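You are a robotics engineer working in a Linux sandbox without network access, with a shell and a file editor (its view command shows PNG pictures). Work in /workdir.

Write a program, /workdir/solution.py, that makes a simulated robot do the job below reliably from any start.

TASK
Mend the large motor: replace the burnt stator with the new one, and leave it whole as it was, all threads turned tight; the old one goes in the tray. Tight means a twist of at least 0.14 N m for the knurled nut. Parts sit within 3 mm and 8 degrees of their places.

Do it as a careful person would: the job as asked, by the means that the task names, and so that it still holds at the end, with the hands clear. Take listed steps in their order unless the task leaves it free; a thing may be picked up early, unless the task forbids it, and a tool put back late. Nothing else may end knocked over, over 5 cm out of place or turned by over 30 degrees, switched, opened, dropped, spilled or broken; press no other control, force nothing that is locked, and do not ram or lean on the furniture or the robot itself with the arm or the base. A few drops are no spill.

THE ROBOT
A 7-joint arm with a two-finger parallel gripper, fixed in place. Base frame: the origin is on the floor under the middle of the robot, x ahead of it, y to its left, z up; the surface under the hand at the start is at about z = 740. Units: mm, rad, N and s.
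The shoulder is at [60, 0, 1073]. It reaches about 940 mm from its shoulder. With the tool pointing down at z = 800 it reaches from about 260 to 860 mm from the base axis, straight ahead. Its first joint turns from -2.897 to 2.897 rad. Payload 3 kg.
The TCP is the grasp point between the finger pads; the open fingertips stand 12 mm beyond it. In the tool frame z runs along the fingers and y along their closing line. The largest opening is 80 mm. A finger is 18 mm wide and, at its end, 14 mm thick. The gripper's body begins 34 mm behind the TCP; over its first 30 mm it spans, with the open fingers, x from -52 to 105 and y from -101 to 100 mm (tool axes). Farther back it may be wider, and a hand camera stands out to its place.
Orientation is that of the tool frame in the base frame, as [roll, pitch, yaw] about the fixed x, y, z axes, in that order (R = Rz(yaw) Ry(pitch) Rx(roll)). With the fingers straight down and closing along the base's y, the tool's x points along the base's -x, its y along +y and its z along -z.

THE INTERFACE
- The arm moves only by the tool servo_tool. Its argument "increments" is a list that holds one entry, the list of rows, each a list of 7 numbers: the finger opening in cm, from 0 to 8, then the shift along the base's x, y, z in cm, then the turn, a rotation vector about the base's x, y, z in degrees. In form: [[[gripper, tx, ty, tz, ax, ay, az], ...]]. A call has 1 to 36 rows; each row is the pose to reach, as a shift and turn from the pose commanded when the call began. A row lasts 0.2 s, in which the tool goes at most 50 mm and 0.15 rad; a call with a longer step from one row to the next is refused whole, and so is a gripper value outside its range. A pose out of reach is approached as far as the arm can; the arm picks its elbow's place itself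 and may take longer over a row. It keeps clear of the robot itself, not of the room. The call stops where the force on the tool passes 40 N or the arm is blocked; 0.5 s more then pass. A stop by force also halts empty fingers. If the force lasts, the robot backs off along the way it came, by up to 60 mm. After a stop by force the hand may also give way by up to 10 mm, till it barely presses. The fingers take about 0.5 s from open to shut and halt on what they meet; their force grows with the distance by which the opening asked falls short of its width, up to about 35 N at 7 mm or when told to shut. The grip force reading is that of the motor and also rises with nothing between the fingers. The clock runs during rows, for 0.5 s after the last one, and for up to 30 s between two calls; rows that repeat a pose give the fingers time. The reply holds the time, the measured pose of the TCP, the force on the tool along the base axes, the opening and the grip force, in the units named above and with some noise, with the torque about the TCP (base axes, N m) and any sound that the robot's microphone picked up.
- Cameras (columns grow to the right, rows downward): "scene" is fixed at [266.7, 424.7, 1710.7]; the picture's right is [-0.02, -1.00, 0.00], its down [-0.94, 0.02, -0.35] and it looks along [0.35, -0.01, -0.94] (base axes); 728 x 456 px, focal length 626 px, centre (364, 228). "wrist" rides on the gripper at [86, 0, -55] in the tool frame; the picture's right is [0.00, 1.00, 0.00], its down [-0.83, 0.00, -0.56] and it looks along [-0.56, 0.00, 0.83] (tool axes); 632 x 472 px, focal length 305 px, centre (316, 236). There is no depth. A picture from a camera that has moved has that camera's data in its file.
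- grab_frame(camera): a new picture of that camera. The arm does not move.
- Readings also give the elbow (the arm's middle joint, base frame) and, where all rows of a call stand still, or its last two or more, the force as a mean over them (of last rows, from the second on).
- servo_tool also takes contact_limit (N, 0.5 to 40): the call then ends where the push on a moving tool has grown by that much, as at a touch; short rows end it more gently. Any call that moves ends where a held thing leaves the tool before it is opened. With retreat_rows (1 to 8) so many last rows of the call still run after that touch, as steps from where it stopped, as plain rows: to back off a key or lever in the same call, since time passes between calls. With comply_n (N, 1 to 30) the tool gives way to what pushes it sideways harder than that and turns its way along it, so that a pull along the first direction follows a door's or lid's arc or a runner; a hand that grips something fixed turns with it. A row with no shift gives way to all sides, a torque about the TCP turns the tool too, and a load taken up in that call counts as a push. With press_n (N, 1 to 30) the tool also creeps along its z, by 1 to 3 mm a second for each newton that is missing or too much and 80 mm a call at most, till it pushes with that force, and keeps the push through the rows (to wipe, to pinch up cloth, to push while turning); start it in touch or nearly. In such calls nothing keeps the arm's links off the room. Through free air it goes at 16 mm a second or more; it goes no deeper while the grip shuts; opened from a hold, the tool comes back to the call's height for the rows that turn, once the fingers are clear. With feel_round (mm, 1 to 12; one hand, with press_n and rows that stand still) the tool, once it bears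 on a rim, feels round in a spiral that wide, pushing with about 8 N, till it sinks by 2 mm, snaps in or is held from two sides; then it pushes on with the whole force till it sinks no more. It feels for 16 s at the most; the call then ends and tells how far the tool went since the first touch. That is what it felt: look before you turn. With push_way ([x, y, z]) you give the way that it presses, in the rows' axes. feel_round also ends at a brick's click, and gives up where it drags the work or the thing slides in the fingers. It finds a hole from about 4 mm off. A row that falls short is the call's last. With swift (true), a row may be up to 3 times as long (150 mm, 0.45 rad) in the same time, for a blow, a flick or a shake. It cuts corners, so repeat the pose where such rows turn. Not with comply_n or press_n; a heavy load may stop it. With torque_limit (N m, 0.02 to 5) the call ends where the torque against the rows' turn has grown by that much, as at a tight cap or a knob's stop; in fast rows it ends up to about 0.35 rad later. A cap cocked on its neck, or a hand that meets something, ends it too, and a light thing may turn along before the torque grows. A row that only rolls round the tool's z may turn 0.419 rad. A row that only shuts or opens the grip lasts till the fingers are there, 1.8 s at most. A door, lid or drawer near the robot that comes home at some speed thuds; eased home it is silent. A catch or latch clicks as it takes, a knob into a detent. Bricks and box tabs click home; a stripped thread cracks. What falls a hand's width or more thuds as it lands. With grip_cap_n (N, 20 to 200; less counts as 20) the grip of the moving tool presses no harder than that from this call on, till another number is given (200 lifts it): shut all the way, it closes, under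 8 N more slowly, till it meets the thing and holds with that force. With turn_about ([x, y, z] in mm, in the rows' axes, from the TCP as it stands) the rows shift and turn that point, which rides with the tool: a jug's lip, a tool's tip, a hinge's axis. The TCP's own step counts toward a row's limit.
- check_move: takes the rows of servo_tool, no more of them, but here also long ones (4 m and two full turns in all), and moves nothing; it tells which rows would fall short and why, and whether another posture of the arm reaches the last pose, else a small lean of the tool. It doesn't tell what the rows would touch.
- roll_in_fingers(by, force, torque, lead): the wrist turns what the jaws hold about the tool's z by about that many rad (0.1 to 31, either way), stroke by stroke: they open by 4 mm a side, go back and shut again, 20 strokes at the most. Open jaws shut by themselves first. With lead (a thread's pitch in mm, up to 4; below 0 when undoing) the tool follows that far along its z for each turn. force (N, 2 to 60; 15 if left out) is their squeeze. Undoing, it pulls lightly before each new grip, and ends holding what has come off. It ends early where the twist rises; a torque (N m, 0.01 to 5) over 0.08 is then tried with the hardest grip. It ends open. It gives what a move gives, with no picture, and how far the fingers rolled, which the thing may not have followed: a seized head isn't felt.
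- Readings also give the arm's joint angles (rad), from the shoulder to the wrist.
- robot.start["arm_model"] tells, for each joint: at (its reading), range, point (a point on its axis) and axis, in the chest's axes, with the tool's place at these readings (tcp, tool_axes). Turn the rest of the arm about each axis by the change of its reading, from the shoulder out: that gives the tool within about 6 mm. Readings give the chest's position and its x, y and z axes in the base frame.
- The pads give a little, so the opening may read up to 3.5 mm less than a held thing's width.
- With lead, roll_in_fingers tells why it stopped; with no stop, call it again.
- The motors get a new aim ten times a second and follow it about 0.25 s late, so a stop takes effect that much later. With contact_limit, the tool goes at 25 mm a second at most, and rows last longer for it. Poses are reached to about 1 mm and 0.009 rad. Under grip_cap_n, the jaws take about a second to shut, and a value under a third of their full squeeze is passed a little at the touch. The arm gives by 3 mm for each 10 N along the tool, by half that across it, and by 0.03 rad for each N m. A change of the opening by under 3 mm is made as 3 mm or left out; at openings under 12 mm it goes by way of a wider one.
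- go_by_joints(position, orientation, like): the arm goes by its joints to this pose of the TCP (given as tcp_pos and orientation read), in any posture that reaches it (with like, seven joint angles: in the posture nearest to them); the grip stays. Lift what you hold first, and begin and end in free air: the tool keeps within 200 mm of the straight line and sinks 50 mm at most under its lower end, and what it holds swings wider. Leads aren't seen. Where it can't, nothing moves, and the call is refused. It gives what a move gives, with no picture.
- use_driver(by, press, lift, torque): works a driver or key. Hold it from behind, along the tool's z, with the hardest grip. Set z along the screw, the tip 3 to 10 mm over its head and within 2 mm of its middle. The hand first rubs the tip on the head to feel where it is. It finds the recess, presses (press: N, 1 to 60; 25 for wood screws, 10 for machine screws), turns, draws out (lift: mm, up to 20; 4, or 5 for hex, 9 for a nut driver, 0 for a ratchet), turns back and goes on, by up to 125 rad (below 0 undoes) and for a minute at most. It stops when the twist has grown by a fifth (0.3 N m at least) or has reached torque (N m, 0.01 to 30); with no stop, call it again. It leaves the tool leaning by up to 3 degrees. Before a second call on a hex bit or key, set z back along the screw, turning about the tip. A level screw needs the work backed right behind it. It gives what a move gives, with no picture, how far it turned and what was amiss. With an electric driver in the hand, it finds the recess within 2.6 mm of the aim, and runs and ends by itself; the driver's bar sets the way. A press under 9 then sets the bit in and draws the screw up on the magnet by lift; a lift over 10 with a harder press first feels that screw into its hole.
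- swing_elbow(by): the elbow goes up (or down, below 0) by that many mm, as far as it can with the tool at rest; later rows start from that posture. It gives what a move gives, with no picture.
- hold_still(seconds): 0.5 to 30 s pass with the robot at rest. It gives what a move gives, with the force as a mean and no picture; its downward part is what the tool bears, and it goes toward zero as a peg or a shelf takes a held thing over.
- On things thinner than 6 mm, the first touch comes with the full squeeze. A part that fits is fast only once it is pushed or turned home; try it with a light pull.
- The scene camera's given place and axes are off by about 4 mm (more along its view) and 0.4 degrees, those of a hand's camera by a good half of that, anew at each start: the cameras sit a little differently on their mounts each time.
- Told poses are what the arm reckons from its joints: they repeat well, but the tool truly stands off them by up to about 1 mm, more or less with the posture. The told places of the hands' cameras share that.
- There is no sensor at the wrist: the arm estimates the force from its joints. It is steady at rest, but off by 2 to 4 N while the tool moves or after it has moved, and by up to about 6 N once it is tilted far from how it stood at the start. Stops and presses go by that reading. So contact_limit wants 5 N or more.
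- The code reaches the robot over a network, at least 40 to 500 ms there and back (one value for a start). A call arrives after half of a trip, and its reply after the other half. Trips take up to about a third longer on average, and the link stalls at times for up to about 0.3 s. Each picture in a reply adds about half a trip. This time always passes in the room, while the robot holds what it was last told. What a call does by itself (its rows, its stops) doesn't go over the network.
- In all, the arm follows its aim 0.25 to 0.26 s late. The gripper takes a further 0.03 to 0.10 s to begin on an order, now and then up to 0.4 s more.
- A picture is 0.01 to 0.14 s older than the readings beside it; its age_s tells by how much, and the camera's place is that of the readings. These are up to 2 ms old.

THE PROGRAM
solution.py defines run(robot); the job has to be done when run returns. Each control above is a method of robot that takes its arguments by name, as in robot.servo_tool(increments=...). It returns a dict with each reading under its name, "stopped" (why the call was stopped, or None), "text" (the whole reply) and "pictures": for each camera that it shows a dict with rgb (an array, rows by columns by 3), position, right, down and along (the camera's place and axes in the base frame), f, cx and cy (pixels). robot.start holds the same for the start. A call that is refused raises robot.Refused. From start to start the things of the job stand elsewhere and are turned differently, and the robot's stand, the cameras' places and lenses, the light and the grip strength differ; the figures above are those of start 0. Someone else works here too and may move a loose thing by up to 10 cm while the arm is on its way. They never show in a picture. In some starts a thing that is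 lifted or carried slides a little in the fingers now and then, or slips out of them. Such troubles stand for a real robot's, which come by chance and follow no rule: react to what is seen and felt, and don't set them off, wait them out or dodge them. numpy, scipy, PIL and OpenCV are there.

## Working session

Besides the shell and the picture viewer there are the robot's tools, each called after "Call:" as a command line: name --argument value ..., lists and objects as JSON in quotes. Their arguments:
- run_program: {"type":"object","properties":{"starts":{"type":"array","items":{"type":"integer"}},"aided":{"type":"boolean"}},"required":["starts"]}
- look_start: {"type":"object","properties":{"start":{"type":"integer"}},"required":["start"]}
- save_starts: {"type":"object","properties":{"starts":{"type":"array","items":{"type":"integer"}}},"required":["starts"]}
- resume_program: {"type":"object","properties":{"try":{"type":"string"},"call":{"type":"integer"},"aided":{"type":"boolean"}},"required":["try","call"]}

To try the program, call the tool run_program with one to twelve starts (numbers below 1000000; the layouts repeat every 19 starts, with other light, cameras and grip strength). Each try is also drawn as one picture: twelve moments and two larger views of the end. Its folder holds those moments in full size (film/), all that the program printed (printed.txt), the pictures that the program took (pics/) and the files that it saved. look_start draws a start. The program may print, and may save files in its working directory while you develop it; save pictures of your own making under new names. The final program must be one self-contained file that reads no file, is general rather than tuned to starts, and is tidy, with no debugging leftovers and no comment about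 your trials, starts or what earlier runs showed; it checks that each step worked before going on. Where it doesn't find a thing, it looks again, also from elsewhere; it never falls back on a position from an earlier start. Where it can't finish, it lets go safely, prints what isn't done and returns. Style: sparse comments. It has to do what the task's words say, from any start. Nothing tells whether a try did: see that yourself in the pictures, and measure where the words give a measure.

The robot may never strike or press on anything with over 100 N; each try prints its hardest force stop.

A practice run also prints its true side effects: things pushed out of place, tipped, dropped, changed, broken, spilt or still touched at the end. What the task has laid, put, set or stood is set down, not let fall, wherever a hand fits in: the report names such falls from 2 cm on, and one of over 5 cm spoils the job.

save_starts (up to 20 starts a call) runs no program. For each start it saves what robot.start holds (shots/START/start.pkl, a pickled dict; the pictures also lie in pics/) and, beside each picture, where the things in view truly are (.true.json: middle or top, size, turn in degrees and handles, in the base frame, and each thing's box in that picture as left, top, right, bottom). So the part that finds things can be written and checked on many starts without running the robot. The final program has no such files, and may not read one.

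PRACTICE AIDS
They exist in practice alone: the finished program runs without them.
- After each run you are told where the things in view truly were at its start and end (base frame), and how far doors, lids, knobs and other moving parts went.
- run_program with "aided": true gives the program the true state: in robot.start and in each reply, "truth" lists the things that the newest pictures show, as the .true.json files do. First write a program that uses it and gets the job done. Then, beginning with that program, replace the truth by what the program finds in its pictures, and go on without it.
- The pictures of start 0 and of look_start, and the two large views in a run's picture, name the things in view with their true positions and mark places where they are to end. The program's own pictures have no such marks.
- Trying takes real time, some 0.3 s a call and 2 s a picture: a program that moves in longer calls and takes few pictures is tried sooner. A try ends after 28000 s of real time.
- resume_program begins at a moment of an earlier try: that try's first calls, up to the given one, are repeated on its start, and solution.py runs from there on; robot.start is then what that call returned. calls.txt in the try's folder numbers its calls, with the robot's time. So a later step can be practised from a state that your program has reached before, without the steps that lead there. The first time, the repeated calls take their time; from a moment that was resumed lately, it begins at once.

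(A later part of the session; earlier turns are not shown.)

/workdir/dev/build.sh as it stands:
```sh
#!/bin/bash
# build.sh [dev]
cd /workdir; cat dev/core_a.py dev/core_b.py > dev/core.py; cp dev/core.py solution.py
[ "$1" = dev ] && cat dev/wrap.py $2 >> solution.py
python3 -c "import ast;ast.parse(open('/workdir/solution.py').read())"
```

```bash
cd /workdir; sed -n 431,860p dev/core_b.py
```

```text
                if pose is not None:
                    return pose
                tried.append(point)
        return None

    def locate(self, part):
        """Look for a part where it was last, then all over the bench."""
        last = self.place.get(part)
        pose = self.check_shaft(part) if on_shaft(last, 25) else None
        if pose is None and last is not None:
            pose = self.inspect(part, last.at)
        pose = pose or self.search(part, (last or Pose()).at) or self.check_shaft(part)
        if pose is None:
            raise Mishap(f'the {part.name} was not found')
        self.place[part] = pose
        return pose

    # ---- planning

    def crowding(self, tool):
        """How far the gripper's body would come beyond the mat's far edges, where wall and leaflet stand,
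        or too near the motor."""
        corners = [(x, y, -back) for *xs, half, back in BODY for x in xs for y in (-half, half)]
        x, y, z = tool.place(corners).T
        beyond = np.maximum([x.max() - 5, (y - LEAFLET_SLOPE * (z - TABLE)).max()] - self.mat_corner, 0).sum()
        wide = any(on_shaft(self.place.get(part)) for part in (BELL, *STATORS))
        least, most, half, back = BODY.T
        near = 0
        for z, radius in ((SHAFT_TOP, 4), (BELL.seat, BELL.radius if wide else 4)):
            x, y, depth = tool.inverse().place((0, 0, z))
            gaps = [np.maximum(least - x, x - most) - radius, abs(y) - half - radius, depth + back]
            near = max(near, 10 - np.max(gaps, 0).min())
        return beyond + 10 * near

    def in_the_way(self, part, pose, tool):
        """Share of the room for the fingertips that other things take up."""
        r = part.radius
        points = tool.place([[(x, side * y, FINGERTIP) for x in (-10, -5, 0, 5, 10) for y in np.linspace(r + 4, r + 24, 6)]
                             for side in (-1, 1)])
        if self.in_tray(pose.at):
            return np.mean([not self.in_tray(point) for point in points.reshape(-1, 3)])
        own = self.view.cover(pose.place(part.hull(2)))
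        if part in STATORS:
            own |= self.view.cover(pose.place(TAB_POINTS * [1.1, 1.5, 1]))
        return self.view.read(self.view.clutter() & (1 - own), points).mean()

    def plan_grip(self, part, pose):
        """The hand's pose in the part's frame, and whether to ignore a stator's lean to get at it."""
        options = []
        for roughly in (False, True)[:2 if part in STATORS and not pose.fallen() else 1]:
            for hold, awkward in holds_for(part, pose):
                tool = grip_pose(pose, hold, roughly)
                yaw = yaw_of(tool)
                cost = (4 * abs(yaw) + 4 * awkward + 100 * max(abs(yaw) - 2.1, 0) + 30 * roughly
                        + sum(40 * (abs(yaw - bad) < .4) for bad in self.bad_yaws))
                if not on_shaft(pose):
                    cost += (self.crowding(tool) + 150 * self.in_the_way(part, pose, tool)
                             + 10 * self.arm.overreach(tool @ HOVER))
                options.append((cost, hold, roughly))
        return min(options, key=lambda option: option[0])[1:]

    def parking_spot(self, part):
        """The nearest clear place in front of the motor."""
        grid, taken = floor_grid(), self.clutter.copy()
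        for other, pose in self.place.items():
            if other is not part:
                taken[np.linalg.norm(grid[..., :2] - pose.at[:2], axis=2) < other.radius] = 1
        return clear_spot(taken, (-20, -100), part.radius + 36, (self.mat_corner[0] - 115, -100))

    # ---- handling

    def pick(self, part):
        """Take a part; one that has fallen over is stood up first, unless it is scrap."""
        for _ in range(4):
            pose = self.locate(part)
            if on_shaft(pose) and part is NUT:
                return self.unscrew(pose)
            hold, self.askew = self.plan_grip(part, pose)
            if not pose.fallen() or part is BURNT:
                return self.grasp(part, pose, hold)
            spot = self.turning_spot(part, pose)
            self.grasp(part, pose, hold)
            self.stand_up(part, pose.fallen(), spot)
        raise Mishap(f'the {part.name} could not be stood up')

    def grasp(self, part, pose, hold):
        arm, opening = self.arm, 2 * part.radius + 16
        if on_shaft(pose):
            pose = seated(part) if abs(pose.at[2] - part.seat) < 1.5 else pose
            self.travel((pose @ hold).at_height(max(SHAFT_TOP, pose.at[2]) + 18), opening)
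        else:
            hover = grip_pose(pose, hold, self.askew) @ HOVER
            self.travel(hover.at_height(TRAVEL), opening)
            if self.crowding(hover @ HOVER.inverse()) <= 0:
                arm.go(hover)
            else:
                self.reach_for(part, hover)
            pose = self.refine(part, pose)
        self.reach_for(part, grip_pose(pose, hold, self.askew))
        arm.grip(0)
        if not arm.holds(part):
            del self.place[part]
            raise Mishap(f'the {part.name} is not in the fingers')
        self.lift(part, hold)

    def reach_for(self, part, tool):
        self.arm.probe(tool, step=5)
        if np.linalg.norm(self.arm.tool.at - tool.at) > 3:
            self.bad_yaws.append(yaw_of(tool))
            raise Mishap(f'the hand did not get to the {part.name}')

    def refine(self, part, pose):
        """A last look before gripping."""
        view = self.look()
        spread = (1.5, 1.5, .3, .015, .015, .03) if part in STATORS else (2, 2, .01, 1e-4, 1e-4, 1e-4)
        seen, agreement = part.fit(view, pose, spread)
        if agreement < .5 or not pose.fallen() and part.shows(view, seen) < .4:
            self.bad_yaws.append(yaw_of(self.arm.aim))
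            raise Mishap(f'the {part.name} is no longer there')
        return seen

    def lift(self, part, hold):
        arm = self.arm
        self.carried, self.held = part, hold.inverse()
        top = arm.aim.at_height(carry_height(part))
        if not on_shaft(arm.aim):
            arm.go(top)
        elif arm.probe(top, step=5, force=15):
            raise Mishap(f'the {part.name} did not come off the shaft')
        self.check_grip(part)

    def check_grip(self, part):
        if not self.arm.holds(part):
            raise Mishap(f'the {part.name} has left the fingers')

    def carry(self, part, tool):
        """Bring the held part over this pose of the hand; returns the picture from there."""
        self.travel(tool.at_height(carry_height(part)), height=carry_height(part))
        self.check_grip(part)
        return self.look()

    def carry_to_shaft(self, part, home):
        view = self.carry(part, home)
        shift = find_slide(view, part, self.arm.tool, self.held)
        if np.hypot(*shift.at[:2]) > 2 or abs(shift.at[2]) > 3 or max(shift.tilt(), abs(shift.heading())) > .07:
            raise Mishap(f'the {part.name} has slid in the fingers')

    def release(self, part, gap=16):
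        arm = self.arm
        self.check_grip(part)
        self.place[part] = arm.tool @ self.held
        arm.grip(2 * part.radius + gap)
        self.carried = None
        arm.go(arm.aim.at_height(TRAVEL), gently=True)

    def resting(self, part, point, yaw):
        """The hand's pose that rests the held part on this point."""
        return hand(*point, yaw).lifted(self.held.place(part.hull())[:, 2].max())

    def touch_down(self, part, tool):
        """The part may have slid down in the fingers, as far as their tips."""
        slack = min(FINGERTIP - self.held.place(part.hull())[:, 2].min(), 26) + 4
        self.arm.go(tool.lifted(slack + 6))
        if not self.arm.probe(tool.lifted(-9)) or self.arm.tool.at[2] > tool.at[2] + slack:
            self.clutter[cell(tool.at)] = 1
            raise Mishap(f'the {part.name} did not come to rest where it should')

    def park(self, part):
        grid = floor_grid()
        home = seated(part) @ self.held.inverse()
        yaw = yaw_of(home) if home.axes[2, 2] < -.5 else 0
        for _ in range(4):
            spot = self.parking_spot(part)
            tool = self.resting(part, spot, yaw)
            view = self.carry(part, tool)
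            offset = grid - spot
            below = (np.linalg.norm(offset, axis=2) < part.radius + 22) & (offset @ tool.axes[:, 0] > -8)
            blocked = view.read(view.clutter(), grid) & below
            if blocked.sum() < 6:
                self.touch_down(part, tool)
                self.release(part)
                return
            self.clutter |= cv2.dilate(blocked, np.ones((15, 15), np.uint8))
        raise Mishap(f'there is no room for the {part.name}')

    def scrap(self, part):
        for outlook in (None, *OUTLOOKS):
            if self.tray is None and outlook:
                self.travel(self.arm.in_range(outlook))
                self.tray = find_tray(self.look())
            if self.tray is None:
                continue
            tool = min((self.resting(part, self.tray.place((x, y, 0)), yaw)
                        for x in (-6, 0, 6) for y in (-6, 0, 6) for yaw in np.radians(range(-120, 121, 10))),
                       key=lambda t: self.crowding(t) + 10 * self.arm.overreach(t) + 4 * abs(yaw_of(t))
                       + np.hypot(*(t.at - self.tray.at)[:2]))
            before, self.tray = self.tray, find_tray(self.carry(part, tool))
            if self.tray is not None and np.linalg.norm(self.tray.at - before.at) < 6:
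                self.touch_down(part, tool)
                self.release(part, gap=8)
                if not self.seen_in_tray(part):
                    raise Mishap(f'the {part.name} is not seen in the tray')
                return
        raise Mishap('the tray was not found')

    def slide_on(self, part):
        arm, home = self.arm, seated(part) @ self.held.inverse()
        self.carry_to_shaft(part, home)
        arm.probe(home.lifted(-4), step=4)
        for width in (2, 2, 3, 4):
            if arm.tool.at[2] > home.at[2] + 1.5 and arm.holds(part):
                arm.feel_down(width)
        if abs(arm.tool.at[2] - home.at[2]) > 4.5:
            raise Mishap(f'the {part.name} did not go down to its seat')
        self.release(part)
        self.check_seated(part)

    def check_seated(self, part):
        pose = self.check_shaft(part)
        if pose is None or abs(pose.at[2] - part.seat) > 2:
            raise Mishap(f'the {part.name} is not on its seat')
        self.place[part] = seated(part)

    # ---- fallen parts

    def turning_spot(self, part, pose):
        """A place where the hand has room to lean."""
        self.travel(self.arm.in_range(FRONT_VIEW))
        view = self.look()
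        others = view.clutter() & (1 - view.cover(pose.place(part.hull(16))))
        taken = cv2.morphologyEx(view.read(others, floor_grid(), outside=1), cv2.MORPH_OPEN, np.ones((3, 3)))
        return clear_spot(taken, (-200, -200), 120, (-100, -150))

    def stand_up(self, part, quarters, spot):
        x, y, _ = self.arm.outward(spot)
        tool = self.resting(part, spot, np.arctan2(y, x) - .5)
        self.carry(part, tool)
        self.touch_down(part, tool)
        way = -np.sign((self.held.axes @ rising_side(quarters))[0])
        leans = LEANS if way > 0 else LEANS[::-1]
        if quarters == 2:
            depth = -part.middle[2]
            self.quarter_turn(part, tool.at_height(TABLE + max(depth, PAD_CLEAR)), *leans)
            tool = tool @ Pose((way * (.17 * part.radius - max(PAD_CLEAR - depth, 0)), 0, 0))
        self.quarter_turn(part, tool.at_height(TABLE + max(part.radius, PAD_CLEAR)), *leans)
        self.release(part, gap=12)
        self.regroup()

    def quarter_turn(self, part, pad, first, last):
        """Grip leaning one way and set down leaning the other; the part settles by the rest."""
        arm = self.arm
        arm.grip(2 * part.radius + 7)
        arm.go(leaning(pad, first))
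        arm.grip(0)
        self.check_grip(part)
        for lean in (first, last):
            arm.go(leaning(pad.at_height(TABLE + 40), lean))
        arm.probe(leaning(pad.at_height(TABLE + 4), last), step=2)
        self.check_grip(part)

    # ---- the nut

    def stroke(self, way, swing=.36, regrip=True, **limits):
        """Turn the nut a third of a turn, up (+1) or down (-1) its thread. Returns how far the hand turned."""
        arm, z = self.arm, self.arm.aim.at[2]
        first, last = hand(0, 0, z, -way * STROKE / 2), hand(0, 0, z + way * LEAD, way * STROKE / 2)
        if regrip:
            back = [arm.aim] * 2 + between(arm.aim, first, 40, .36) + [first]
            if arm.send([(p, 2 * NUT.radius + 10) for p in back] + [(first, 0)] * 3):
                raise Mishap('the hand was stopped at the nut')
        if not arm.holds(NUT):
            raise Mishap('the nut is not in the fingers')
        arm.send([(p, 0) for p in between(first, last, 40, swing) + [last]], **limits)
        return way * (yaw_of(arm.tool) - yaw_of(first))

    def straddle_nut(self, pose, way):
        tool = hand(0, 0, pose.at[2] + NUT.grip, -way * STROKE / 2)
        self.travel(tool.at_height(TRAVEL), 2 * NUT.radius + 10)
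        if self.arm.probe(tool, step=5):
            raise Mishap('the fingers met something on the way to the nut')

    def comes_off(self):
        """A light pull tells whether the thread still holds."""
        arm, rest = self.arm, self.arm.aim
        before = arm.tool.at[2]
        arm.send([(rest.lifted(dz), 0) for dz in (1.5, 3, 3)])
        if arm.tool.at[2] - before > 1.8:
            return True
        arm.send([(rest, 0)] * 2)
        return False

    def unscrew(self, pose):
        arm, self.askew = self.arm, False
        self.straddle_nut(pose, +1)
        for _ in range(30):
            self.stroke(+1)
            if arm.aim.at[2] - NUT.grip - NUT.height > SHAFT_TOP - 5 and self.comes_off():
                self.lift(NUT, Pose(NUT.grip * UP, FLIP))
                return
        raise Mishap('the nut does not come off')

    def screw_on(self, part):
        arm, home = self.arm, hand(0, 0, NUT.seat + NUT.grip, STROKE / 2)
        self.carry_to_shaft(NUT, home)
        arm.probe(home.lifted(3), step=2)
        if arm.tool.at[2] - home.at[2] > 9.2:
            arm.feel_down(2)
        arm.send([(hand(0, 0, arm.tool.at[2] - 1, STROKE / 2), 0)] * 2)
        self.stroke(-1, regrip=False)
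        if self.comes_off():
            raise Mishap('the thread did not take')
        self.release(NUT)
        tight = False
        for _ in range(4):
            pose = self.check_shaft(NUT)
            if pose is None:
                raise Mishap('the nut is not on the shaft')
            if tight and pose.at[2] < NUT.seat + .6:
                return
            tight = self.run_down(pose)
        raise Mishap('the nut did not come tight on its seat')

    def run_down(self, pose):
        """Turn briskly till near the seat, then slowly; tight is when three strokes in a row soon meet the twist."""
        self.straddle_nut(pose, -1)
        for _ in range(int((pose.at[2] - NUT.seat) / LEAD) - 1):
            self.stroke(-1)
        stalls = 0
        for twist in (.4,) * 4 + (.3,) * 3 + (.25,) * 4:
            stalls = stalls + 1 if self.stroke(-1, swing=.08, torque_limit=twist) < .6 else 0
            if stalls == 3:
                break
        self.arm.grip(2 * NUT.radius + 16)
        self.arm.go(self.arm.aim.at_height(TRAVEL), gently=True)
        return stalls == 3

    # ---- sequence

    def persist(self, action, *args):
        self.bad_yaws = []
        for self.attempt in range(9):
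            try:
                return action(*args)
            except Mishap as mishap:
                print(f'Trying again: {mishap}.')
                self.back_off()
        raise GiveUp('a step kept going wrong')

    def back_off(self):
        """Rise gently; the fingers open unless they hold a part that comes along freely."""
        arm = self.arm
        arm.aim = arm.tool
        top = arm.aim.at_height(max(arm.aim.at[2], carry_height(BELL)))
        self.askew = True
        if not self.carried or not arm.holds(self.carried) or arm.probe(top, step=5, force=15):
            if self.carried:
                self.place[self.carried], self.carried = Pose(arm.tool.at), None
            arm.grip(min(arm.reading['grip_width'] + 10, 80))
            arm.probe(top, step=5, force=20)
        arm.free_elbow()

    def take_off(self, part, deliver):
        if not self.carried:
            self.pick(part)
        deliver(part)

    def discard(self):
        """A stator that has dropped into the tray is left there if it can't be set down afresh."""
        if self.attempt > 3 and not self.carried and self.tray is not None:
            self.travel(OVERVIEW)
            if self.seen_in_tray(BURNT):
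                print('The burnt stator lies in the tray as it fell.')
                return
        self.take_off(BURNT, self.scrap)

    def put_on(self, part, deliver):
        """A part that may sit askew in the fingers is set down and taken afresh."""
        if not self.carried:
            self.pick(part)
        if self.askew:
            self.park(part)
            self.pick(part)
        deliver(part)

    def let_go(self):
        arm = self.arm
        self.back_off()
        with suppress(GiveUp):
            if self.carried:
                self.persist(self.take_off, self.carried, self.park)
        if self.carried:
            arm.probe(arm.aim.at_height(TABLE))
            self.release(self.carried)
        arm.go(arm.aim.at_height(OVERVIEW.at[2]), 80)

    def steps(self):
        yield 'find the motor', self.find_motor
        yield 'measure the motor', self.calibrate
        yield 'look over the bench', self.survey
        for part in (NUT, BEARING, BELL, SLEEVE):
            yield f'take off the {part.name}', self.take_off, part, self.park
        yield 'put the burnt stator in the tray', self.discard
        for part in (NEW, SLEEVE, BELL, BEARING):
            yield f'fit the {part.name}', self.put_on, part, self.slide_on
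        yield 'screw the nut on tight', self.put_on, NUT, self.screw_on
        yield 'take the hand clear', self.travel, OVERVIEW, 80


def run(robot):
    job = Job(robot)
    steps = list(job.steps())
    for index, (_, *action) in enumerate(steps):
        try:
            job.persist(*action)
        except (GiveUp, robot.Refused) as reason:
            print(f'Stopped, as {reason}. Not done:', '; '.join(step[0] for step in steps[index:]))
            with suppress(GiveUp, Mishap, robot.Refused):
                job.let_go()
            return
    print('The motor is mended.')
```

```bash
cd /workdir; cat dev/wrap.py dev/chaos.py dev/chaos2.py; cat dev/lg.sh dev/sm.sh dev/ch.sh
```

```text
# ================= development logging
import pickle, time, traceback
np.set_printoptions(precision=2, suppress=True, linewidth=220)
LOG = open('log.txt', 'w', buffering=1)
def L(*a): print(*a, file=LOG)
class Spy:
    def __init__(s, robot): s.r = robot; s.start = robot.start; s.Refused = robot.Refused; s.job = None; s.n = 0; s.pic = 0; s.truth = {}; s.note(robot.start)
    def note(s, o):
        for t in o.get('truth') or []: s.truth[t['name']] = t
    def __getattr__(s, name):
        def call(**kw):
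            o = getattr(s.r, name)(**kw); s.n += 1; s.note(o); j = s.job; F = j.arm.frame.inverse()
            if name == 'grab_frame':
                s.pic += 1; cam = kw['camera']; d = dict(o['pictures'][cam]); d.update(tcp=j.arm.reading['tcp_pos'], ori=j.arm.reading['orientation'], frame=(j.arm.frame.at, j.arm.frame.axes), mount=j.mount, white=j.white, truth=o.get('truth'), w=j.arm.reading['grip_width'], held=j.held and (j.held.at, j.held.axes))
                d['rgb'] = cv2.imencode('.png', d['rgb'])[1]
                pickle.dump(d, open(f'v{s.pic:03d}.pkl', 'wb')); L(f'{s.n} pic v{s.pic:03d} {cam}')
            elif 'tcp_pos' in o:
                T = F @ Pose(o['tcp_pos'], Rotation.from_euler('xyz', o['orientation']).as_matrix())
                extra = {k: v for k, v in o.items() if k not in KNOWN and not k.startswith('stopped')}
                L(s.n, o['clock'], name[:5], {k[:5]: v for k, v in kw.items() if k != 'increments'} or '', T.at.round(1), 'yaw %.1f tilt %.1f' % (np.degrees(yaw_of(T)), np.degrees(T.tilt())), 'F', (np.array(o['ft_force']) @ j.arm.frame.axes).round(1), 'Tz', o['torque'][2], 'w', o['grip_width'], 'elb %.0f' % F.place(o['elbow'])[0], (o['stopped'] or '')[:110], extra or '')
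            else: L(s.n, name, o['text'])
            return o
        return call
KNOWN = {'stopped', 'text', 'clock', 'tcp_pos', 'orientation', 'ft_force', 'mean force', 'torque', 'grip_width', 'grasp_force', 'joint angles', 'elbow', 'chest position', 'chest axes', 'truth', 'pictures', "joints allow a turn about the tool's z of", 'stops so far'}
SPY = None
def true_of(part):
    t = SPY.truth.get(part.name)
    if not t: return ''
    F = SPY.job.arm.frame
    return 'true c', F.inverse().place(t['centre']).round(1), 'yaw', round(np.degrees(wrap(np.radians(t['yaw']) - F.heading()))), 'tilt', t['tilt']
def desc(p): return p and (p.at.round(2), 'hd %.1f tilt %.1f' % (np.degrees(p.heading()), np.degrees(p.tilt())))
_fit = Part.fit
def _pfit(self, view, pose, spread, *a):
    p, ag = _fit(self, view, pose, spread, *a)
    if not (pose.fallen() and a): L('    fit', self.name, *desc(p), 'moved', (p.at - pose.at).round(1), 'agree %.2f shows %.2f' % (ag, self.shows(view, p)), *true_of(self))
    return p, ag
Part.fit = _pfit
def spy_on(name):
    f = getattr(Job, name)
    def g(self, *a, **k):
        L('>>', name, *[x.name if isinstance(x, Part) else desc(x) if isinstance(x, Pose) else '' for x in a])
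        try: r = f(self, *a, **k)
        except Mishap as m: L('!!', name, m); raise
        if name == 'stroke': L('    turned %.3f' % r, *true_of(NUT))
        if name == 'calibrate': L('    mount', np.degrees(self.mount[:3]), self.mount[3:], 'motor', self.arm.frame.at, np.degrees(self.arm.frame.heading()), *true_of(NUT))
        if name == 'survey': L('    mat', self.mat_corner, 'tray', desc(self.tray), 'new', desc(self.place.get(NEW)), *true_of(NEW))
        if name == 'plan_grip': L('    plan', 'roughly', r[1], 'tool yaw %.0f' % np.degrees(yaw_of(grip_pose(a[1], *r))), 'crowd %.0f' % self.crowding(grip_pose(a[1], *r)))
        if name == 'inspect': L('    found', desc(r), r and r.fallen(), *true_of(a[0]))
        if name in ('stand_up', 'quarter_turn'): L('    now', *true_of(a[0]))
        if name == 'back_off': L('    after', *[(p.name[:8], *true_of(p)[1:]) for p in (NUT, BEARING, BELL, SLEEVE, NEW, BURNT)])
        return r
    setattr(Job, name, g)
for _n in 'find_motor calibrate survey locate pick plan_grip park scrap slide_on screw_on unscrew stroke carry_to_shaft check_seated back_off stand_up search inspect quarter_turn'.split(): spy_on(_n)
_slide = find_slide
def find_slide(*a):
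    r = _slide(*a); L('    slide', a[1].name, *desc(r)); return r
_run, _init = run, Job.__init__
def _jinit(self, robot): _init(self, robot); robot.job = self
Job.__init__ = _jinit
def run(robot):
    global SPY
    SPY = Spy(robot)
    try: _run(SPY)
    except Exception: L(traceback.format_exc()); print(traceback.format_exc()[-600:])
    print('clock', SPY.job.arm.reading['clock'])
def restore(robot, folder, pic):
    global SPY
    SPY = Spy(robot); d = pickle.load(open(f'/workdir/runs/{folder}/v{pic:03d}.pkl', 'rb'))
    if 'wrist' not in (robot.start.get('pictures') or {}): SPY.start = dict(robot.start, pictures=robot.grab_frame(camera='wrist')['pictures'])
    j = Job(SPY); j.arm.reframe(Pose(*d['frame'])); j.mount, j.white = d['mount'], d['white']
    return j
def guarded(f):
    def run(robot):
        try: f(robot)
        except Exception: L(traceback.format_exc()); print(traceback.format_exc()[-600:])
    return run

# drop test: opens the fingers at random moments of a carry
import random
_send = Arm.send
DROPS = {}
def _csend(self, steps, **limits):
    j = SPY.job; part = j and j.carried
    if not hasattr(SPY, 'rng') or not isinstance(SPY.rng, random.Random): SPY.rng = random.Random(int(SPY.start['pictures']['wrist']['rgb'].sum()) + SEED)
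    moving = np.linalg.norm(steps[-1][0].at - self.aim.at) > 30 and self.aim.tilt() < .3 and self.opening == 0 and max(steps[-1][0].at[2], self.aim.at[2]) < 900
    if part and moving and DROPS.get(part, 0) < MOST and SPY.rng.random() < CHANCE:
        k = SPY.rng.randrange(len(steps)); DROPS[part] = DROPS.get(part, 0) + 1
        L('@drop', part.name, steps[k][0].at)
        _send(self, [(p, o if i < k - 1 else 2 * part.radius + 5) for i, (p, o) in enumerate(steps[:k + 1])], **limits)
        _send(self, [(self.aim, 2 * part.radius + 5)] * 4 + [(self.aim, 0)] * 3)
        raise Mishap('test drop')
    return _send(self, steps, **limits)
Arm.send = _csend
SEED, MOST, CHANCE = 1, 1, .3

# topple test: each part is let fall once from a leaning hand
import random
DONE = set()
_carry = Job.carry
def _ccarry(self, part, tool):
    if not isinstance(SPY.__dict__.get('rng'), random.Random): SPY.rng = random.Random(int(SPY.start['pictures']['wrist']['rgb'].sum()) + SEED)
    rng, a = SPY.rng, self.arm
    if part not in DONE and rng.random() < .8:
        DONE.add(part)
        spot = np.array([rng.uniform(-200, -130), rng.uniform(-170, -140), 0]) if rng.random() < .7 else np.array([-130, -60., 0])
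        x, y, _ = a.outward(spot); pad = hand(*spot[:2], 860, np.arctan2(y, x) - .5)
        self.travel(leaning(pad), height=870); a.go(leaning(pad, rng.uniform(.9, 1.15)))
        a.go(a.aim.at_height(rng.uniform(800, 815))); L('@drop', part.name, a.aim.at)
        a.grip(2 * part.radius + 8); a.grip(2 * part.radius + 8); a.go(a.aim.at_height(870)); a.grip(0); a.go(leaning(pad))
        raise Mishap('test drop')
    return _carry(self, part, tool)
Job.carry = _ccarry
SEED = 1
#!/bin/bash
sed 's/np.float64//g; s/array//g; s/  */ /g; s/\[ /[/g; s/ \]/]/g; s/the force on the tool changed by as much as was asked.*/TOUCH/; s/; the commanded pose[^{]*//; s/stopped in //' "$1"
#!/bin/bash
# summary of runs: mishaps, stops, worst elbow
for d in "$@"; do echo "== $d $(tail -n 2 $d/printed.txt | tr '\n' ' ' | cut -c1-200) maxelb $(grep -o 'elb [-0-9]*' $d/log.txt | sort -k2 -n | tail -1)"; dev/lg.sh $d/log.txt | grep '^!!\|Error\|row [0-9]*: [^T]\|ound\b\|heard' | grep -v "torque grew\|out of reach, appro.*row 1'\|>> " | cut -c1-230 | head -${N:-12}; done
#!/bin/bash
for d in "$@"; do echo "== $d maxelb $(grep -o 'elb [-0-9]*' $d/log.txt | sort -k2 -n | tail -1)"; dev/lg.sh $d/log.txt | grep "@drop\|^ found\|^ now\|>> stand_up\|>> search\|^!! \(take\|pick\|park\|stand\|scrap\|slide\|screw\)" | sed 's/true c//; s/[()]//g' | awk '/^ found/ && !hot && $0 ~ / 0 +\[/ {next} {print; hot=($0 ~ /drop|!!|now|search|None/)}' | cut -c1-120 | uniq | head -${N:-60}; done
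```

```bash
cd /workdir; sed -i 's/^SEED = 1/SEED = 2/' dev/chaos2.py; dev/build.sh dev dev/chaos2.py; tail -3 solution.py
```

```text
    return _carry(self, part, tool)
Job.carry = _ccarry
SEED = 2
```

Call:
run_program --starts '[16,7,3,15]' --aided true

```text
start 16: the program ran to its end; ended at 770 s after 436 calls; force stops 1, the hardest at 40 N; side effects: none; picture: runs/026_start16/film.png
truly, at the start (base frame, mm): new stator middle [548.0, 484.0, 752.0], turned 31.0 degrees; motor bell middle [484.0, 395.0, 783.0], turned -45.0 degrees; knurled nut middle [484.0, 395.0, 817.0], turned -45.0 degrees; burnt stator middle [479.0, 390.0, 771.0], turned -45.0 degrees; scrap top [587.0, 330.0, 744.0], turned -15.0 degrees
truly, at the end (base frame, mm): new stator middle [480.0, 390.0, 771.0], turned -45.0 degrees; spacer sleeve middle [484.0, 396.0, 790.0], turned 111.0 degrees; motor bell middle [484.0, 396.0, 783.0], turned -34.0 degrees; ball bearing middle [484.0, 395.0, 804.0], turned -84.0 degrees; knurled nut middle [484.0, 395.0, 817.0], turned 36.0 degrees; burnt stator middle [584.0, 344.0, 761.0], turned -45.0 degrees; scrap top [587.0, 330.0, 744.0], turned -15.0 degrees; tray middle [587.0, 330.0, 752.0], turned -15.0 degrees; yellow plug middle [279.0, 522.0, 745.0], turned -43.0 degrees; yellow plug middle [250.0, 550.0, 745.0], turned -45.0 degrees; charging lead middle [351.0, 595.0, 743.0]; yellow plug middle [222.0, 578.0, 745.0], turned -45.0 degrees; charging lead middle [323.0, 623.0, 743.0]; charging lead middle [295.0, 651.0, 743.0]; yellow plug middle [424.0, 668.0, 745.0], turned -45.0 degrees
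Trying again: test drop.
Trying again: test drop.
Trying again: test drop.
Trying again: the motor bell is no longer there.
Trying again: test drop.
Trying again: the arm stopped on its way (stopped in row 2: the arm was blocked; the commanded pose is now the measured one).
Trying again: the arm stopped on its way (stopped in row 11: the held thing left the tool; the commanded pose is now the measured one).
Trying again: test drop.
The motor is mended.
clock 770.4

start 7: the program ran to its end; ended at 863 s after 446 calls; force stops 0; side effects: none; picture: runs/026_start7/film.png
truly, at the start (base frame, mm): new stator middle [693.0, -9.0, 752.0], turned -45.0 degrees; motor bell middle [572.0, -163.0, 783.0], turned -90.0 degrees; ball bearing middle [572.0, -163.0, 804.0], turned -90.0 degrees; knurled nut middle [572.0, -163.0, 817.0], turned -90.0 degrees; burnt stator middle [565.0, -163.0, 771.0], turned -90.0 degrees; scrap top [616.0, -286.0, 744.0], turned -109.0 degrees; yellow plug middle [516.0, 72.0, 745.0], turned -90.0 degrees; yellow plug middle [516.0, 112.0, 745.0], turned -90.0 degrees; charging lead middle [619.0, 72.0, 743.0]; yellow plug middle [516.0, 152.0, 745.0], turned -90.0 degrees; charging lead middle [619.0, 112.0, 743.0]; charging lead middle [619.0, 152.0, 743.0]; yellow plug middle [722.0, 72.0, 745.0], turned -90.0 degrees; yellow plug middle [722.0, 112.0, 745.0], turned -90.0 degrees; yellow plug middle [722.0, 152.0, 745.0], turned -90.0 degrees
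truly, at the end (base frame, mm): new stator middle [565.0, -163.0, 771.0], turned -90.0 degrees; spacer sleeve middle [573.0, -163.0, 790.0], turned -23.0 degrees; motor bell middle [573.0, -163.0, 783.0], turned -90.0 degrees; ball bearing middle [572.0, -163.0, 804.0], turned -7.0 degrees; knurled nut middle [572.0, -163.0, 817.0], turned -31.0 degrees; burnt stator middle [612.0, -290.0, 756.0], turned -61.0 degrees; scrap top [616.0, -286.0, 744.0], turned -109.0 degrees; tray middle [616.0, -286.0, 752.0], turned -109.0 degrees; yellow plug middle [516.0, 72.0, 745.0], turned -90.0 degrees; yellow plug middle [516.0, 112.0, 745.0], turned -90.0 degrees; charging lead middle [619.0, 72.0, 743.0]; yellow plug middle [516.0, 152.0, 745.0], turned -90.0 degrees; charging lead middle [619.0, 112.0, 743.0]; charging lead middle [619.0, 152.0, 743.0]; yellow plug middle [722.0, 72.0, 745.0], turned -90.0 degrees; motor leaflet middle [863.0, -131.0, 873.0], turned -91.0 degrees
Trying again: test drop.
Trying again: test drop.
Trying again: test drop.
Trying again: test drop.
Trying again: test drop.
Trying again: test drop.
Trying again: the spacer sleeve is not on its seat.
The motor is mended.
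clock 863.1

start 3: the program ran to its end; ended at 710 s after 375 calls; force stops 0; side effects: none; picture: runs/026_start3/film.png
truly, at the start (base frame, mm): new stator middle [544.0, 402.0, 752.0], turned -134.0 degrees; motor bell middle [661.0, 431.0, 783.0], turned -45.0 degrees; ball bearing middle [661.0, 431.0, 804.0], turned -45.0 degrees; knurled nut middle [661.0, 431.0, 817.0], turned -45.0 degrees; burnt stator middle [656.0, 426.0, 771.0], turned -45.0 degrees; scrap top [750.0, 323.0, 744.0], turned -71.0 degrees; yellow plug middle [427.0, 586.0, 745.0], turned -45.0 degrees; yellow plug middle [399.0, 614.0, 745.0], turned -45.0 degrees
truly, at the end (base frame, mm): new stator middle [655.0, 425.0, 771.0], turned -45.0 degrees; spacer sleeve middle [661.0, 431.0, 790.0], turned -114.0 degrees; motor bell middle [661.0, 431.0, 783.0], turned -35.0 degrees; ball bearing middle [661.0, 431.0, 804.0], turned -45.0 degrees; knurled nut middle [661.0, 431.0, 817.0], turned 122.0 degrees; burnt stator middle [744.0, 324.0, 756.0], turned -95.0 degrees; scrap top [750.0, 323.0, 744.0], turned -71.0 degrees; tray middle [750.0, 323.0, 752.0], turned -71.0 degrees; yellow plug middle [455.0, 557.0, 745.0], turned -45.0 degrees; yellow plug middle [427.0, 586.0, 745.0], turned -45.0 degrees; charging lead middle [528.0, 630.0, 743.0]; yellow plug middle [399.0, 614.0, 745.0], turned -45.0 degrees; charging lead middle [500.0, 658.0, 743.0]; charging lead middle [471.0, 687.0, 743.0]; yellow plug middle [601.0, 703.0, 745.0], turned -45.0 degrees
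Trying again: the arm stopped on its way (out of reach).
Trying again: test drop.
Trying again: test drop.
Trying again: test drop.
Trying again: test drop.
The motor is mended.
clock 710.1

start 15: the program ran to its end; ended at 786 s after 394 calls; force stops 1, the hardest at 40 N; side effects: none; picture: runs/026_start15/film.png
truly, at the start (base frame, mm): new stator middle [561.0, 536.0, 752.0], turned -7.0 degrees; spacer sleeve middle [520.0, 431.0, 790.0], turned -45.0 degrees; motor bell middle [520.0, 431.0, 783.0], turned -45.0 degrees; ball bearing middle [520.0, 431.0, 804.0], turned -45.0 degrees; knurled nut middle [520.0, 431.0, 817.0], turned -45.0 degrees; burnt stator middle [514.0, 426.0, 771.0], turned -45.0 degrees; scrap top [556.0, 295.0, 744.0], turned -13.0 degrees; tray middle [556.0, 295.0, 752.0], turned -13.0 degrees
truly, at the end (base frame, mm): new stator middle [515.0, 425.0, 771.0], turned -45.0 degrees; spacer sleeve middle [520.0, 431.0, 790.0], turned 33.0 degrees; motor bell middle [520.0, 431.0, 783.0], turned -42.0 degrees; ball bearing middle [520.0, 431.0, 804.0], turned 23.0 degrees; knurled nut middle [520.0, 431.0, 817.0], turned 135.0 degrees; burnt stator middle [553.0, 289.0, 756.0], turned -15.0 degrees; scrap top [556.0, 295.0, 744.0], turned -13.0 degrees; tray middle [556.0, 295.0, 752.0], turned -13.0 degrees; yellow plug middle [314.0, 557.0, 745.0], turned -45.0 degrees; yellow plug middle [286.0, 586.0, 745.0], turned -45.0 degrees; charging lead middle [387.0, 630.0, 743.0]; yellow plug middle [257.0, 614.0, 745.0], turned -45.0 degrees; charging lead middle [358.0, 658.0, 743.0]; charging lead middle [330.0, 687.0, 743.0]; yellow plug middle [459.0, 703.0, 745.0], turned -45.0 degrees
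Trying again: test drop.
Trying again: test drop.
Trying again: test drop.
Trying again: test drop.
Trying again: test drop.
The motor is mended.
clock 786.3
```

```bash
cd /workdir; N=40 dev/ch.sh runs/026_start16 runs/026_start15; N=20 dev/sm.sh runs/026_*
```

```text
== runs/026_start16 maxelb elb 129
@drop knurled nut [-158.55 -142.02 811.63]
!! park test drop
 found None None  [-23.3 -174.4 747.] yaw 23 tilt 0
>> search knurled nut 
 found [-23.22, -174.02, 755.], 'hd -90.0 tilt 0.0' 0  [-23.3 -174.4 747.] yaw 23 tilt 0
@drop ball bearing [-136.69 -58. 805.98]
!! park test drop
 found [-113.68, -91.78, 749.], 'hd -90.0 tilt 0.0' 0  [-114.1 -92.6 744.] yaw -39 tilt 180
@drop motor bell [-149.75 -152.63 811.98]
!! park test drop
 found None None  [-181.8 -145.1 757.] yaw 78 tilt 180
>> search motor bell 
 found [-182.2 , -143.35, 774.], 'hd -90.0 tilt 0.0' 0  [-181.8 -145.1 757.] yaw 78 tilt 180
!! pick the motor bell is no longer there
 found [-181.63, -143.34, 739.78], 'hd 6.5 tilt 0.0' 2  [-181.8 -145.1 757.] yaw 78 tilt 180
>> stand_up motor bell 
 now  [-201.5 -201.8 767.] yaw 158 tilt 100
 now  [-195.8 -200.3 761.] yaw 9 tilt 10
 now  [-199.3 -201.1 757.] yaw 8 tilt 0
 found [-199.92, -200.07, 774.], 'hd -90.0 tilt 0.0' 0  [-199.3 -201.1 757.] yaw 8 tilt 0
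@drop spacer sleeve [-195.5 -156. 807.8]
!! park test drop
 found [-258.86, -162.8 , 748.3], 'hd -19.9 tilt 90.0' 1  [-253.2 -165.8 748.] yaw 69 tilt 90
>> stand_up spacer sleeve 
 now  [-202.9 -200.4 747.] yaw 154 tilt 10
!! stand_up the arm stopped on its way row 2: the arm was blocked
!! pick the arm stopped on its way row 2: the arm was blocked
 found [-203.3 , -199.88, 752.], 'hd -90.0 tilt 0.0' 0  [-202.9 -200.4 746.] yaw 155 tilt 0
!! scrap the arm stopped on its way row 11: the held thing left the tool
 found None None  [-250.2 27.2 759.] yaw 11 tilt 90
>> search burnt stator 
 found [-240.25, 16.34, 760.44], 'hd -168.4 tilt 90.0' 1  [-250.2 27.2 759.] yaw 11 tilt 90
@drop new stator [-164.78 -161.83 801.57]
!! slide_on test drop
 found [-146.48, -182.56, 763.39], 'hd 30.4 tilt 10.1' 0  [-138.6 -178.3 752.] yaw 120 tilt 10
== runs/026_start15 maxelb elb 110
@drop ball bearing [-185.94 -158.57 813.43]
!! park test drop
 found [-158.58, -163.33, 749.], 'hd -90.0 tilt 0.0' 0  [-158.7 -163. 744.] yaw 77 tilt 0
@drop motor bell [-169.62 -166.12 804.89]
!! park test drop
 found None None  [-213.8 -157.2 757.] yaw 79 tilt 180
>> search motor bell 
 found None None  [-281.7 -138.6 757.] yaw 76 tilt 180
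 found [-297.62, -134.79, 739.89], 'hd 5.2 tilt 0.0' 2  [-297.2 -134.3 757.] yaw 76 tilt 180
>> stand_up motor bell 
 now  [-202. -200.4 767.] yaw 110 tilt 100
 now  [-196.3 -200.4 761.] yaw 5 tilt 10
 now  [-199.1 -200.4 757.] yaw 5 tilt 0
 found [-198.85, -200.59, 774.], 'hd -90.0 tilt 0.0' 0  [-199.1 -200.4 757.] yaw 5 tilt 0
@drop spacer sleeve [-194.59 -149.26 804.25]
!! park test drop
 found [-151.92, -162.76, 752.], 'hd -90.0 tilt 0.0' 0  [-151.6 -163.1 746.] yaw 79 tilt 180
@drop burnt stator [-136.91 -57.76 807.73]
!! scrap test drop
 found None None  [-94.7 -65.7 752.] yaw 67 tilt 10
>> search burnt stator 
 found [-103.58, -61.87, 763.33], 'hd -22.9 tilt 10.1' 0  [-94.7 -65.7 752.] yaw 67 tilt 10
@drop knurled nut [-149.89 -165.01 807.78]
!! screw_on test drop
 found [-131.2 , -170.07, 755.], 'hd -90.0 tilt 0.0' 0  [-131.2 -169.5 747.] yaw 122 tilt 0
== runs/026_start15 The motor is mended. clock 786.3  maxelb elb 110
!! park test drop
 found (([-158.58, -163.33, 749.]), 'hd -90.0 tilt 0.0') 0 true c [-158.7 -163. 744.] yaw 77 tilt 0
!! park test drop
 found None None true c [-213.8 -157.2 757.] yaw 79 tilt 180
 found None None true c [-281.7 -138.6 757.] yaw 76 tilt 180
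 found (([-297.62, -134.79, 739.89]), 'hd 5.2 tilt 0.0') 2 true c [-297.2 -134.3 757.] yaw 76 tilt 180
 found (([-198.85, -200.59, 774.]), 'hd -90.0 tilt 0.0') 0 true c [-199.1 -200.4 757.] yaw 5 tilt 0
!! park test drop
 found (([-151.92, -162.76, 752.]), 'hd -90.0 tilt 0.0') 0 true c [-151.6 -163.1 746.] yaw 79 tilt 180
204 404.2 servo {'conta': 6} [27.7 -132.6 752.6] yaw 0.1 tilt 0.1 F [0.3 -0.8 -0.4] Tz -0.05 w 15.7 elb 4 row 10: the force on the tool passed its limit at 40 N (the readings are from after the stop); the 
!! scrap test drop
 found None None true c [-94.7 -65.7 752.] yaw 67 tilt 10
 found (([-103.58, -61.87, 763.33]), 'hd -22.9 tilt 10.1') 0 true c [-94.7 -65.7 752.] yaw 67 tilt 10
 found (([-51.33, 111.27, 763.34]), 'hd -51.7 tilt 9.9') 0 true c [-44.7 103.9 752.] yaw 38 tilt 10
 found (([27.49, -132.24, 752.]), 'hd -90.0 tilt 0.0') 0 true c [27.4 -131.9 746.] yaw 79 tilt 180
 found (([-91.7 , -111.95, 774.]), 'hd -90.0 tilt 0.0') 0 true c [-92.1 -112.4 757.] yaw 5 tilt 0
 found (([-32.86, -158.18, 749.]), 'hd -90.0 tilt 0.0') 0 true c [-32.1 -158.5 744.] yaw 75 tilt 0
301 567.7 servo {'press': 8, 'feel_': 2} [0.2 1.4 812.4] yaw 0.1 tilt 0.1 F [-0.1 -2.5 -0.6] Tz 0.0 w 19.9 elb -22 row 3: it sank and bears again, or is held from two sides{'the tool went since the first touch': [0.4, 1.0, 0.0]}
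 found (([-20.41, -99.31, 755.]), 'hd -90.0 tilt 0.0') 0 true c [-19.9 -99.9 747.] yaw 46 tilt 0
!! carry_to_shaft test drop
== runs/026_start16 The motor is mended. clock 770.4  maxelb elb 129
!! park test drop
 found None None true c [-23.3 -174.4 747.] yaw 23 tilt 0
 found (([-23.22, -174.02, 755.]), 'hd -90.0 tilt 0.0') 0 true c [-23.3 -174.4 747.] yaw 23 tilt 0
97 187.2 servo {'conta': 6} [-20.4 -100.1 752.8] yaw -0.1 tilt 0.0 F [-1.8 -4.1 3.] Tz 0.04 w 27.0 elb -55 row 11: the force on the tool passed its limit at 40 N (the readings are from after the stop); the 
!! park test drop
 found (([-113.68, -91.78, 749.]), 'hd -90.0 tilt 0.0') 0 true c [-114.1 -92.6 744.] yaw -39 tilt 180
!! park test drop
 found None None true c [-181.8 -145.1 757.] yaw 78 tilt 180
 found (([-182.2 , -143.35, 774.]), 'hd -90.0 tilt 0.0') 0 true c [-181.8 -145.1 757.] yaw 78 tilt 180
!! pick the motor bell is no longer there
 found (([-181.63, -143.34, 739.78]), 'hd 6.5 tilt 0.0') 2 true c [-181.8 -145.1 757.] yaw 78 tilt 180
 found (([-199.92, -200.07, 774.]), 'hd -90.0 tilt 0.0') 0 true c [-199.3 -201.1 757.] yaw 8 tilt 0
!! park test drop
 found (([-258.86, -162.8 , 748.3]), 'hd -19.9 tilt 90.0') 1 true c [-253.2 -165.8 748.] yaw 69 tilt 90
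243 427.0 servo [-209.2 -201. 850.5] yaw 86.5 tilt 32.0 F [-1.6 -1.9 -0.3] Tz -0.06 w 29.0 elb 122 row 2: the arm was blocked{'the forearm leant on something, up to 39 N': '', 'hardest press of base, trunk or arm so far': '36 N'}
!! stand_up the arm stopped on its way (row 2: the arm was blocked
!! pick the arm stopped on its way (row 2: the arm was blocked
 found (([-203.3 , -199.88, 752.]), 'hd -90.0 tilt 0.0') 0 true c [-202.9 -200.4 746.] yaw 155 tilt 0
268 471.2 servo [-129.2 -59.9 867.6] yaw 73.6 tilt 0.3 F [-0.7 -2.8 -1.7] Tz -0.1 w 0.0 elb -101 row 11: the held thing left the tool{'heard': 'thud', 'hardest press of base, trunk or arm so far': '36 N'}
!! scrap the arm stopped on its way (row 11: the held thing left the tool
== runs/026_start3 The motor is mended. clock 710.1  maxelb elb 33
89 183.5 servo [-135.6 -58.6 803.5] yaw 61.4 tilt 62.2 F [-1.3 -1.6 0.5] Tz 0.0 w 20.9 elb -205 {'out of reach, approached as far as the arm can': 'row 1 (row 1: the arm is stretched; short by 3.0 mm and 0.017 rad)'}
!! park the arm stopped on its way (out of reach)
!! park test drop
 found None None true c [-198.8 -122.8 757.] yaw 62 tilt 180
 found (([-198.89, -122.82, 739.83]), 'hd 1.4 tilt 0.0') 2 true c [-198.8 -122.8 757.] yaw 62 tilt 180
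 found (([-201.28, -200.75, 774.]), 'hd -90.0 tilt 0.0') 0 true c [-202.4 -199.9 757.] yaw 9 tilt 0
!! park test drop
 found (([-111.5 , -117.29, 752.]), 'hd -90.0 tilt 0.0') 0 true c [-112.6 -117.1 746.] yaw -71 tilt 0
 found (([-53.96, -102.97, 763.36]), 'hd -178.6 tilt 9.8') 0 true c [-63.1 -103. 752.] yaw -89 tilt 10
!! carry_to_shaft test drop
!! slide_on test drop
 found (([-166.23, -157.31, 763.3]), 'hd -56.1 tilt 9.7') 0 true c [-161.4 -164.5 752.] yaw 34 tilt 10
239 442.6 servo {'press': 8, 'feel_': 2} [0.3 -0.7 787.6] yaw -30.1 tilt 0.5 F [-3. 1.1 -0.3] Tz -0.06 w 40.0 elb -101 row 3: it sank and bears again, or is held from two sides{'the tool went since the first touch': [-0.6, -1.1, 0
 found (([-64.76, -167.68, 752.]), 'hd -90.0 tilt 0.0') 0 true c [-65.2 -167.3 746.] yaw -72 tilt 0
255 470.1 servo {'press': 8, 'feel_': 2} [0.3 -0.9 797.] yaw -0.5 tilt 0.8 F [1.4 3.4 0.5] Tz 0.0 w 15.2 elb -88 row 3: it sank and bears again, or is held from two sides{'the tool went since the first touch': [-0.6, -1.0, -0.1]}
 found (([62.08, -159.35, 774.]), 'hd -90.0 tilt 0.0') 0 true c [62.1 -158.8 757.] yaw 10 tilt 0
 found (([-11.14, -155.94, 749.]), 'hd -90.0 tilt 0.0') 0 true c [-10.8 -155.3 744.] yaw 0 tilt 0
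 found (([15.24, -99.97, 755.]), 'hd -90.0 tilt 0.0') 0 true c [15.4 -99.4 747.] yaw 46 tilt 0
!! carry_to_shaft test drop
!! screw_on test drop
== runs/026_start7 The motor is mended. clock 863.1  maxelb elb 70
!! park test drop
 found (([-177.71, -148.96, 755.]), 'hd -90.0 tilt 0.0') 0 true c [-177.6 -148.5 747.] yaw 0 tilt 0
!! park test drop
 found (([-94.75, -185.92, 750.95]), 'hd 164.5 tilt 90.0') 1 true c [-99.6 -184.7 750.] yaw 73 tilt 90
 found (([-163.9 , -168.15, 749.]), 'hd -90.0 tilt 0.0') 0 true c [-163.6 -168.6 744.] yaw 85 tilt 0
!! park test drop
 found None None true c [-258.6 -134.4 757.] yaw 65 tilt 180
 found (([-258.38, -134.46, 739.95]), 'hd 2.5 tilt 0.0') 2 true c [-258.6 -134.4 757.] yaw 65 tilt 180
 found (([-161.28, -167.19, 774.]), 'hd -90.0 tilt 0.0') 0 true c [-161.6 -167.6 757.] yaw 0 tilt 0
!! park test drop
 found (([-124.32, -187.86, 752.]), 'hd -90.0 tilt 0.0') 0 true c [-124.6 -188.6 746.] yaw 63 tilt 180
!! scrap test drop
 found (([-131.65, -167.62, 763.39]), 'hd -29.5 tilt 9.8') 0 true c [-123.6 -172.6 752.] yaw 61 tilt 10
 found (([-161.36, 128.04, 763.38]), 'hd -45.3 tilt 9.8') 0 true c [-154.2 121.4 752.] yaw 45 tilt 10
!! carry_to_shaft test drop
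!! slide_on test drop
 found (([-169.03, -195.79, 763.35]), 'hd -9.1 tilt 10.0') 0 true c [-159.7 -197.6 752.] yaw 81 tilt 10
 found (([-75.89, -114.67, 752.]), 'hd -90.0 tilt 0.0') 0 true c [-75.5 -113.7 746.] yaw 65 tilt 180
!! check_seated the spacer sleeve is not on its seat
!! slide_on the spacer sleeve is not on its seat
```

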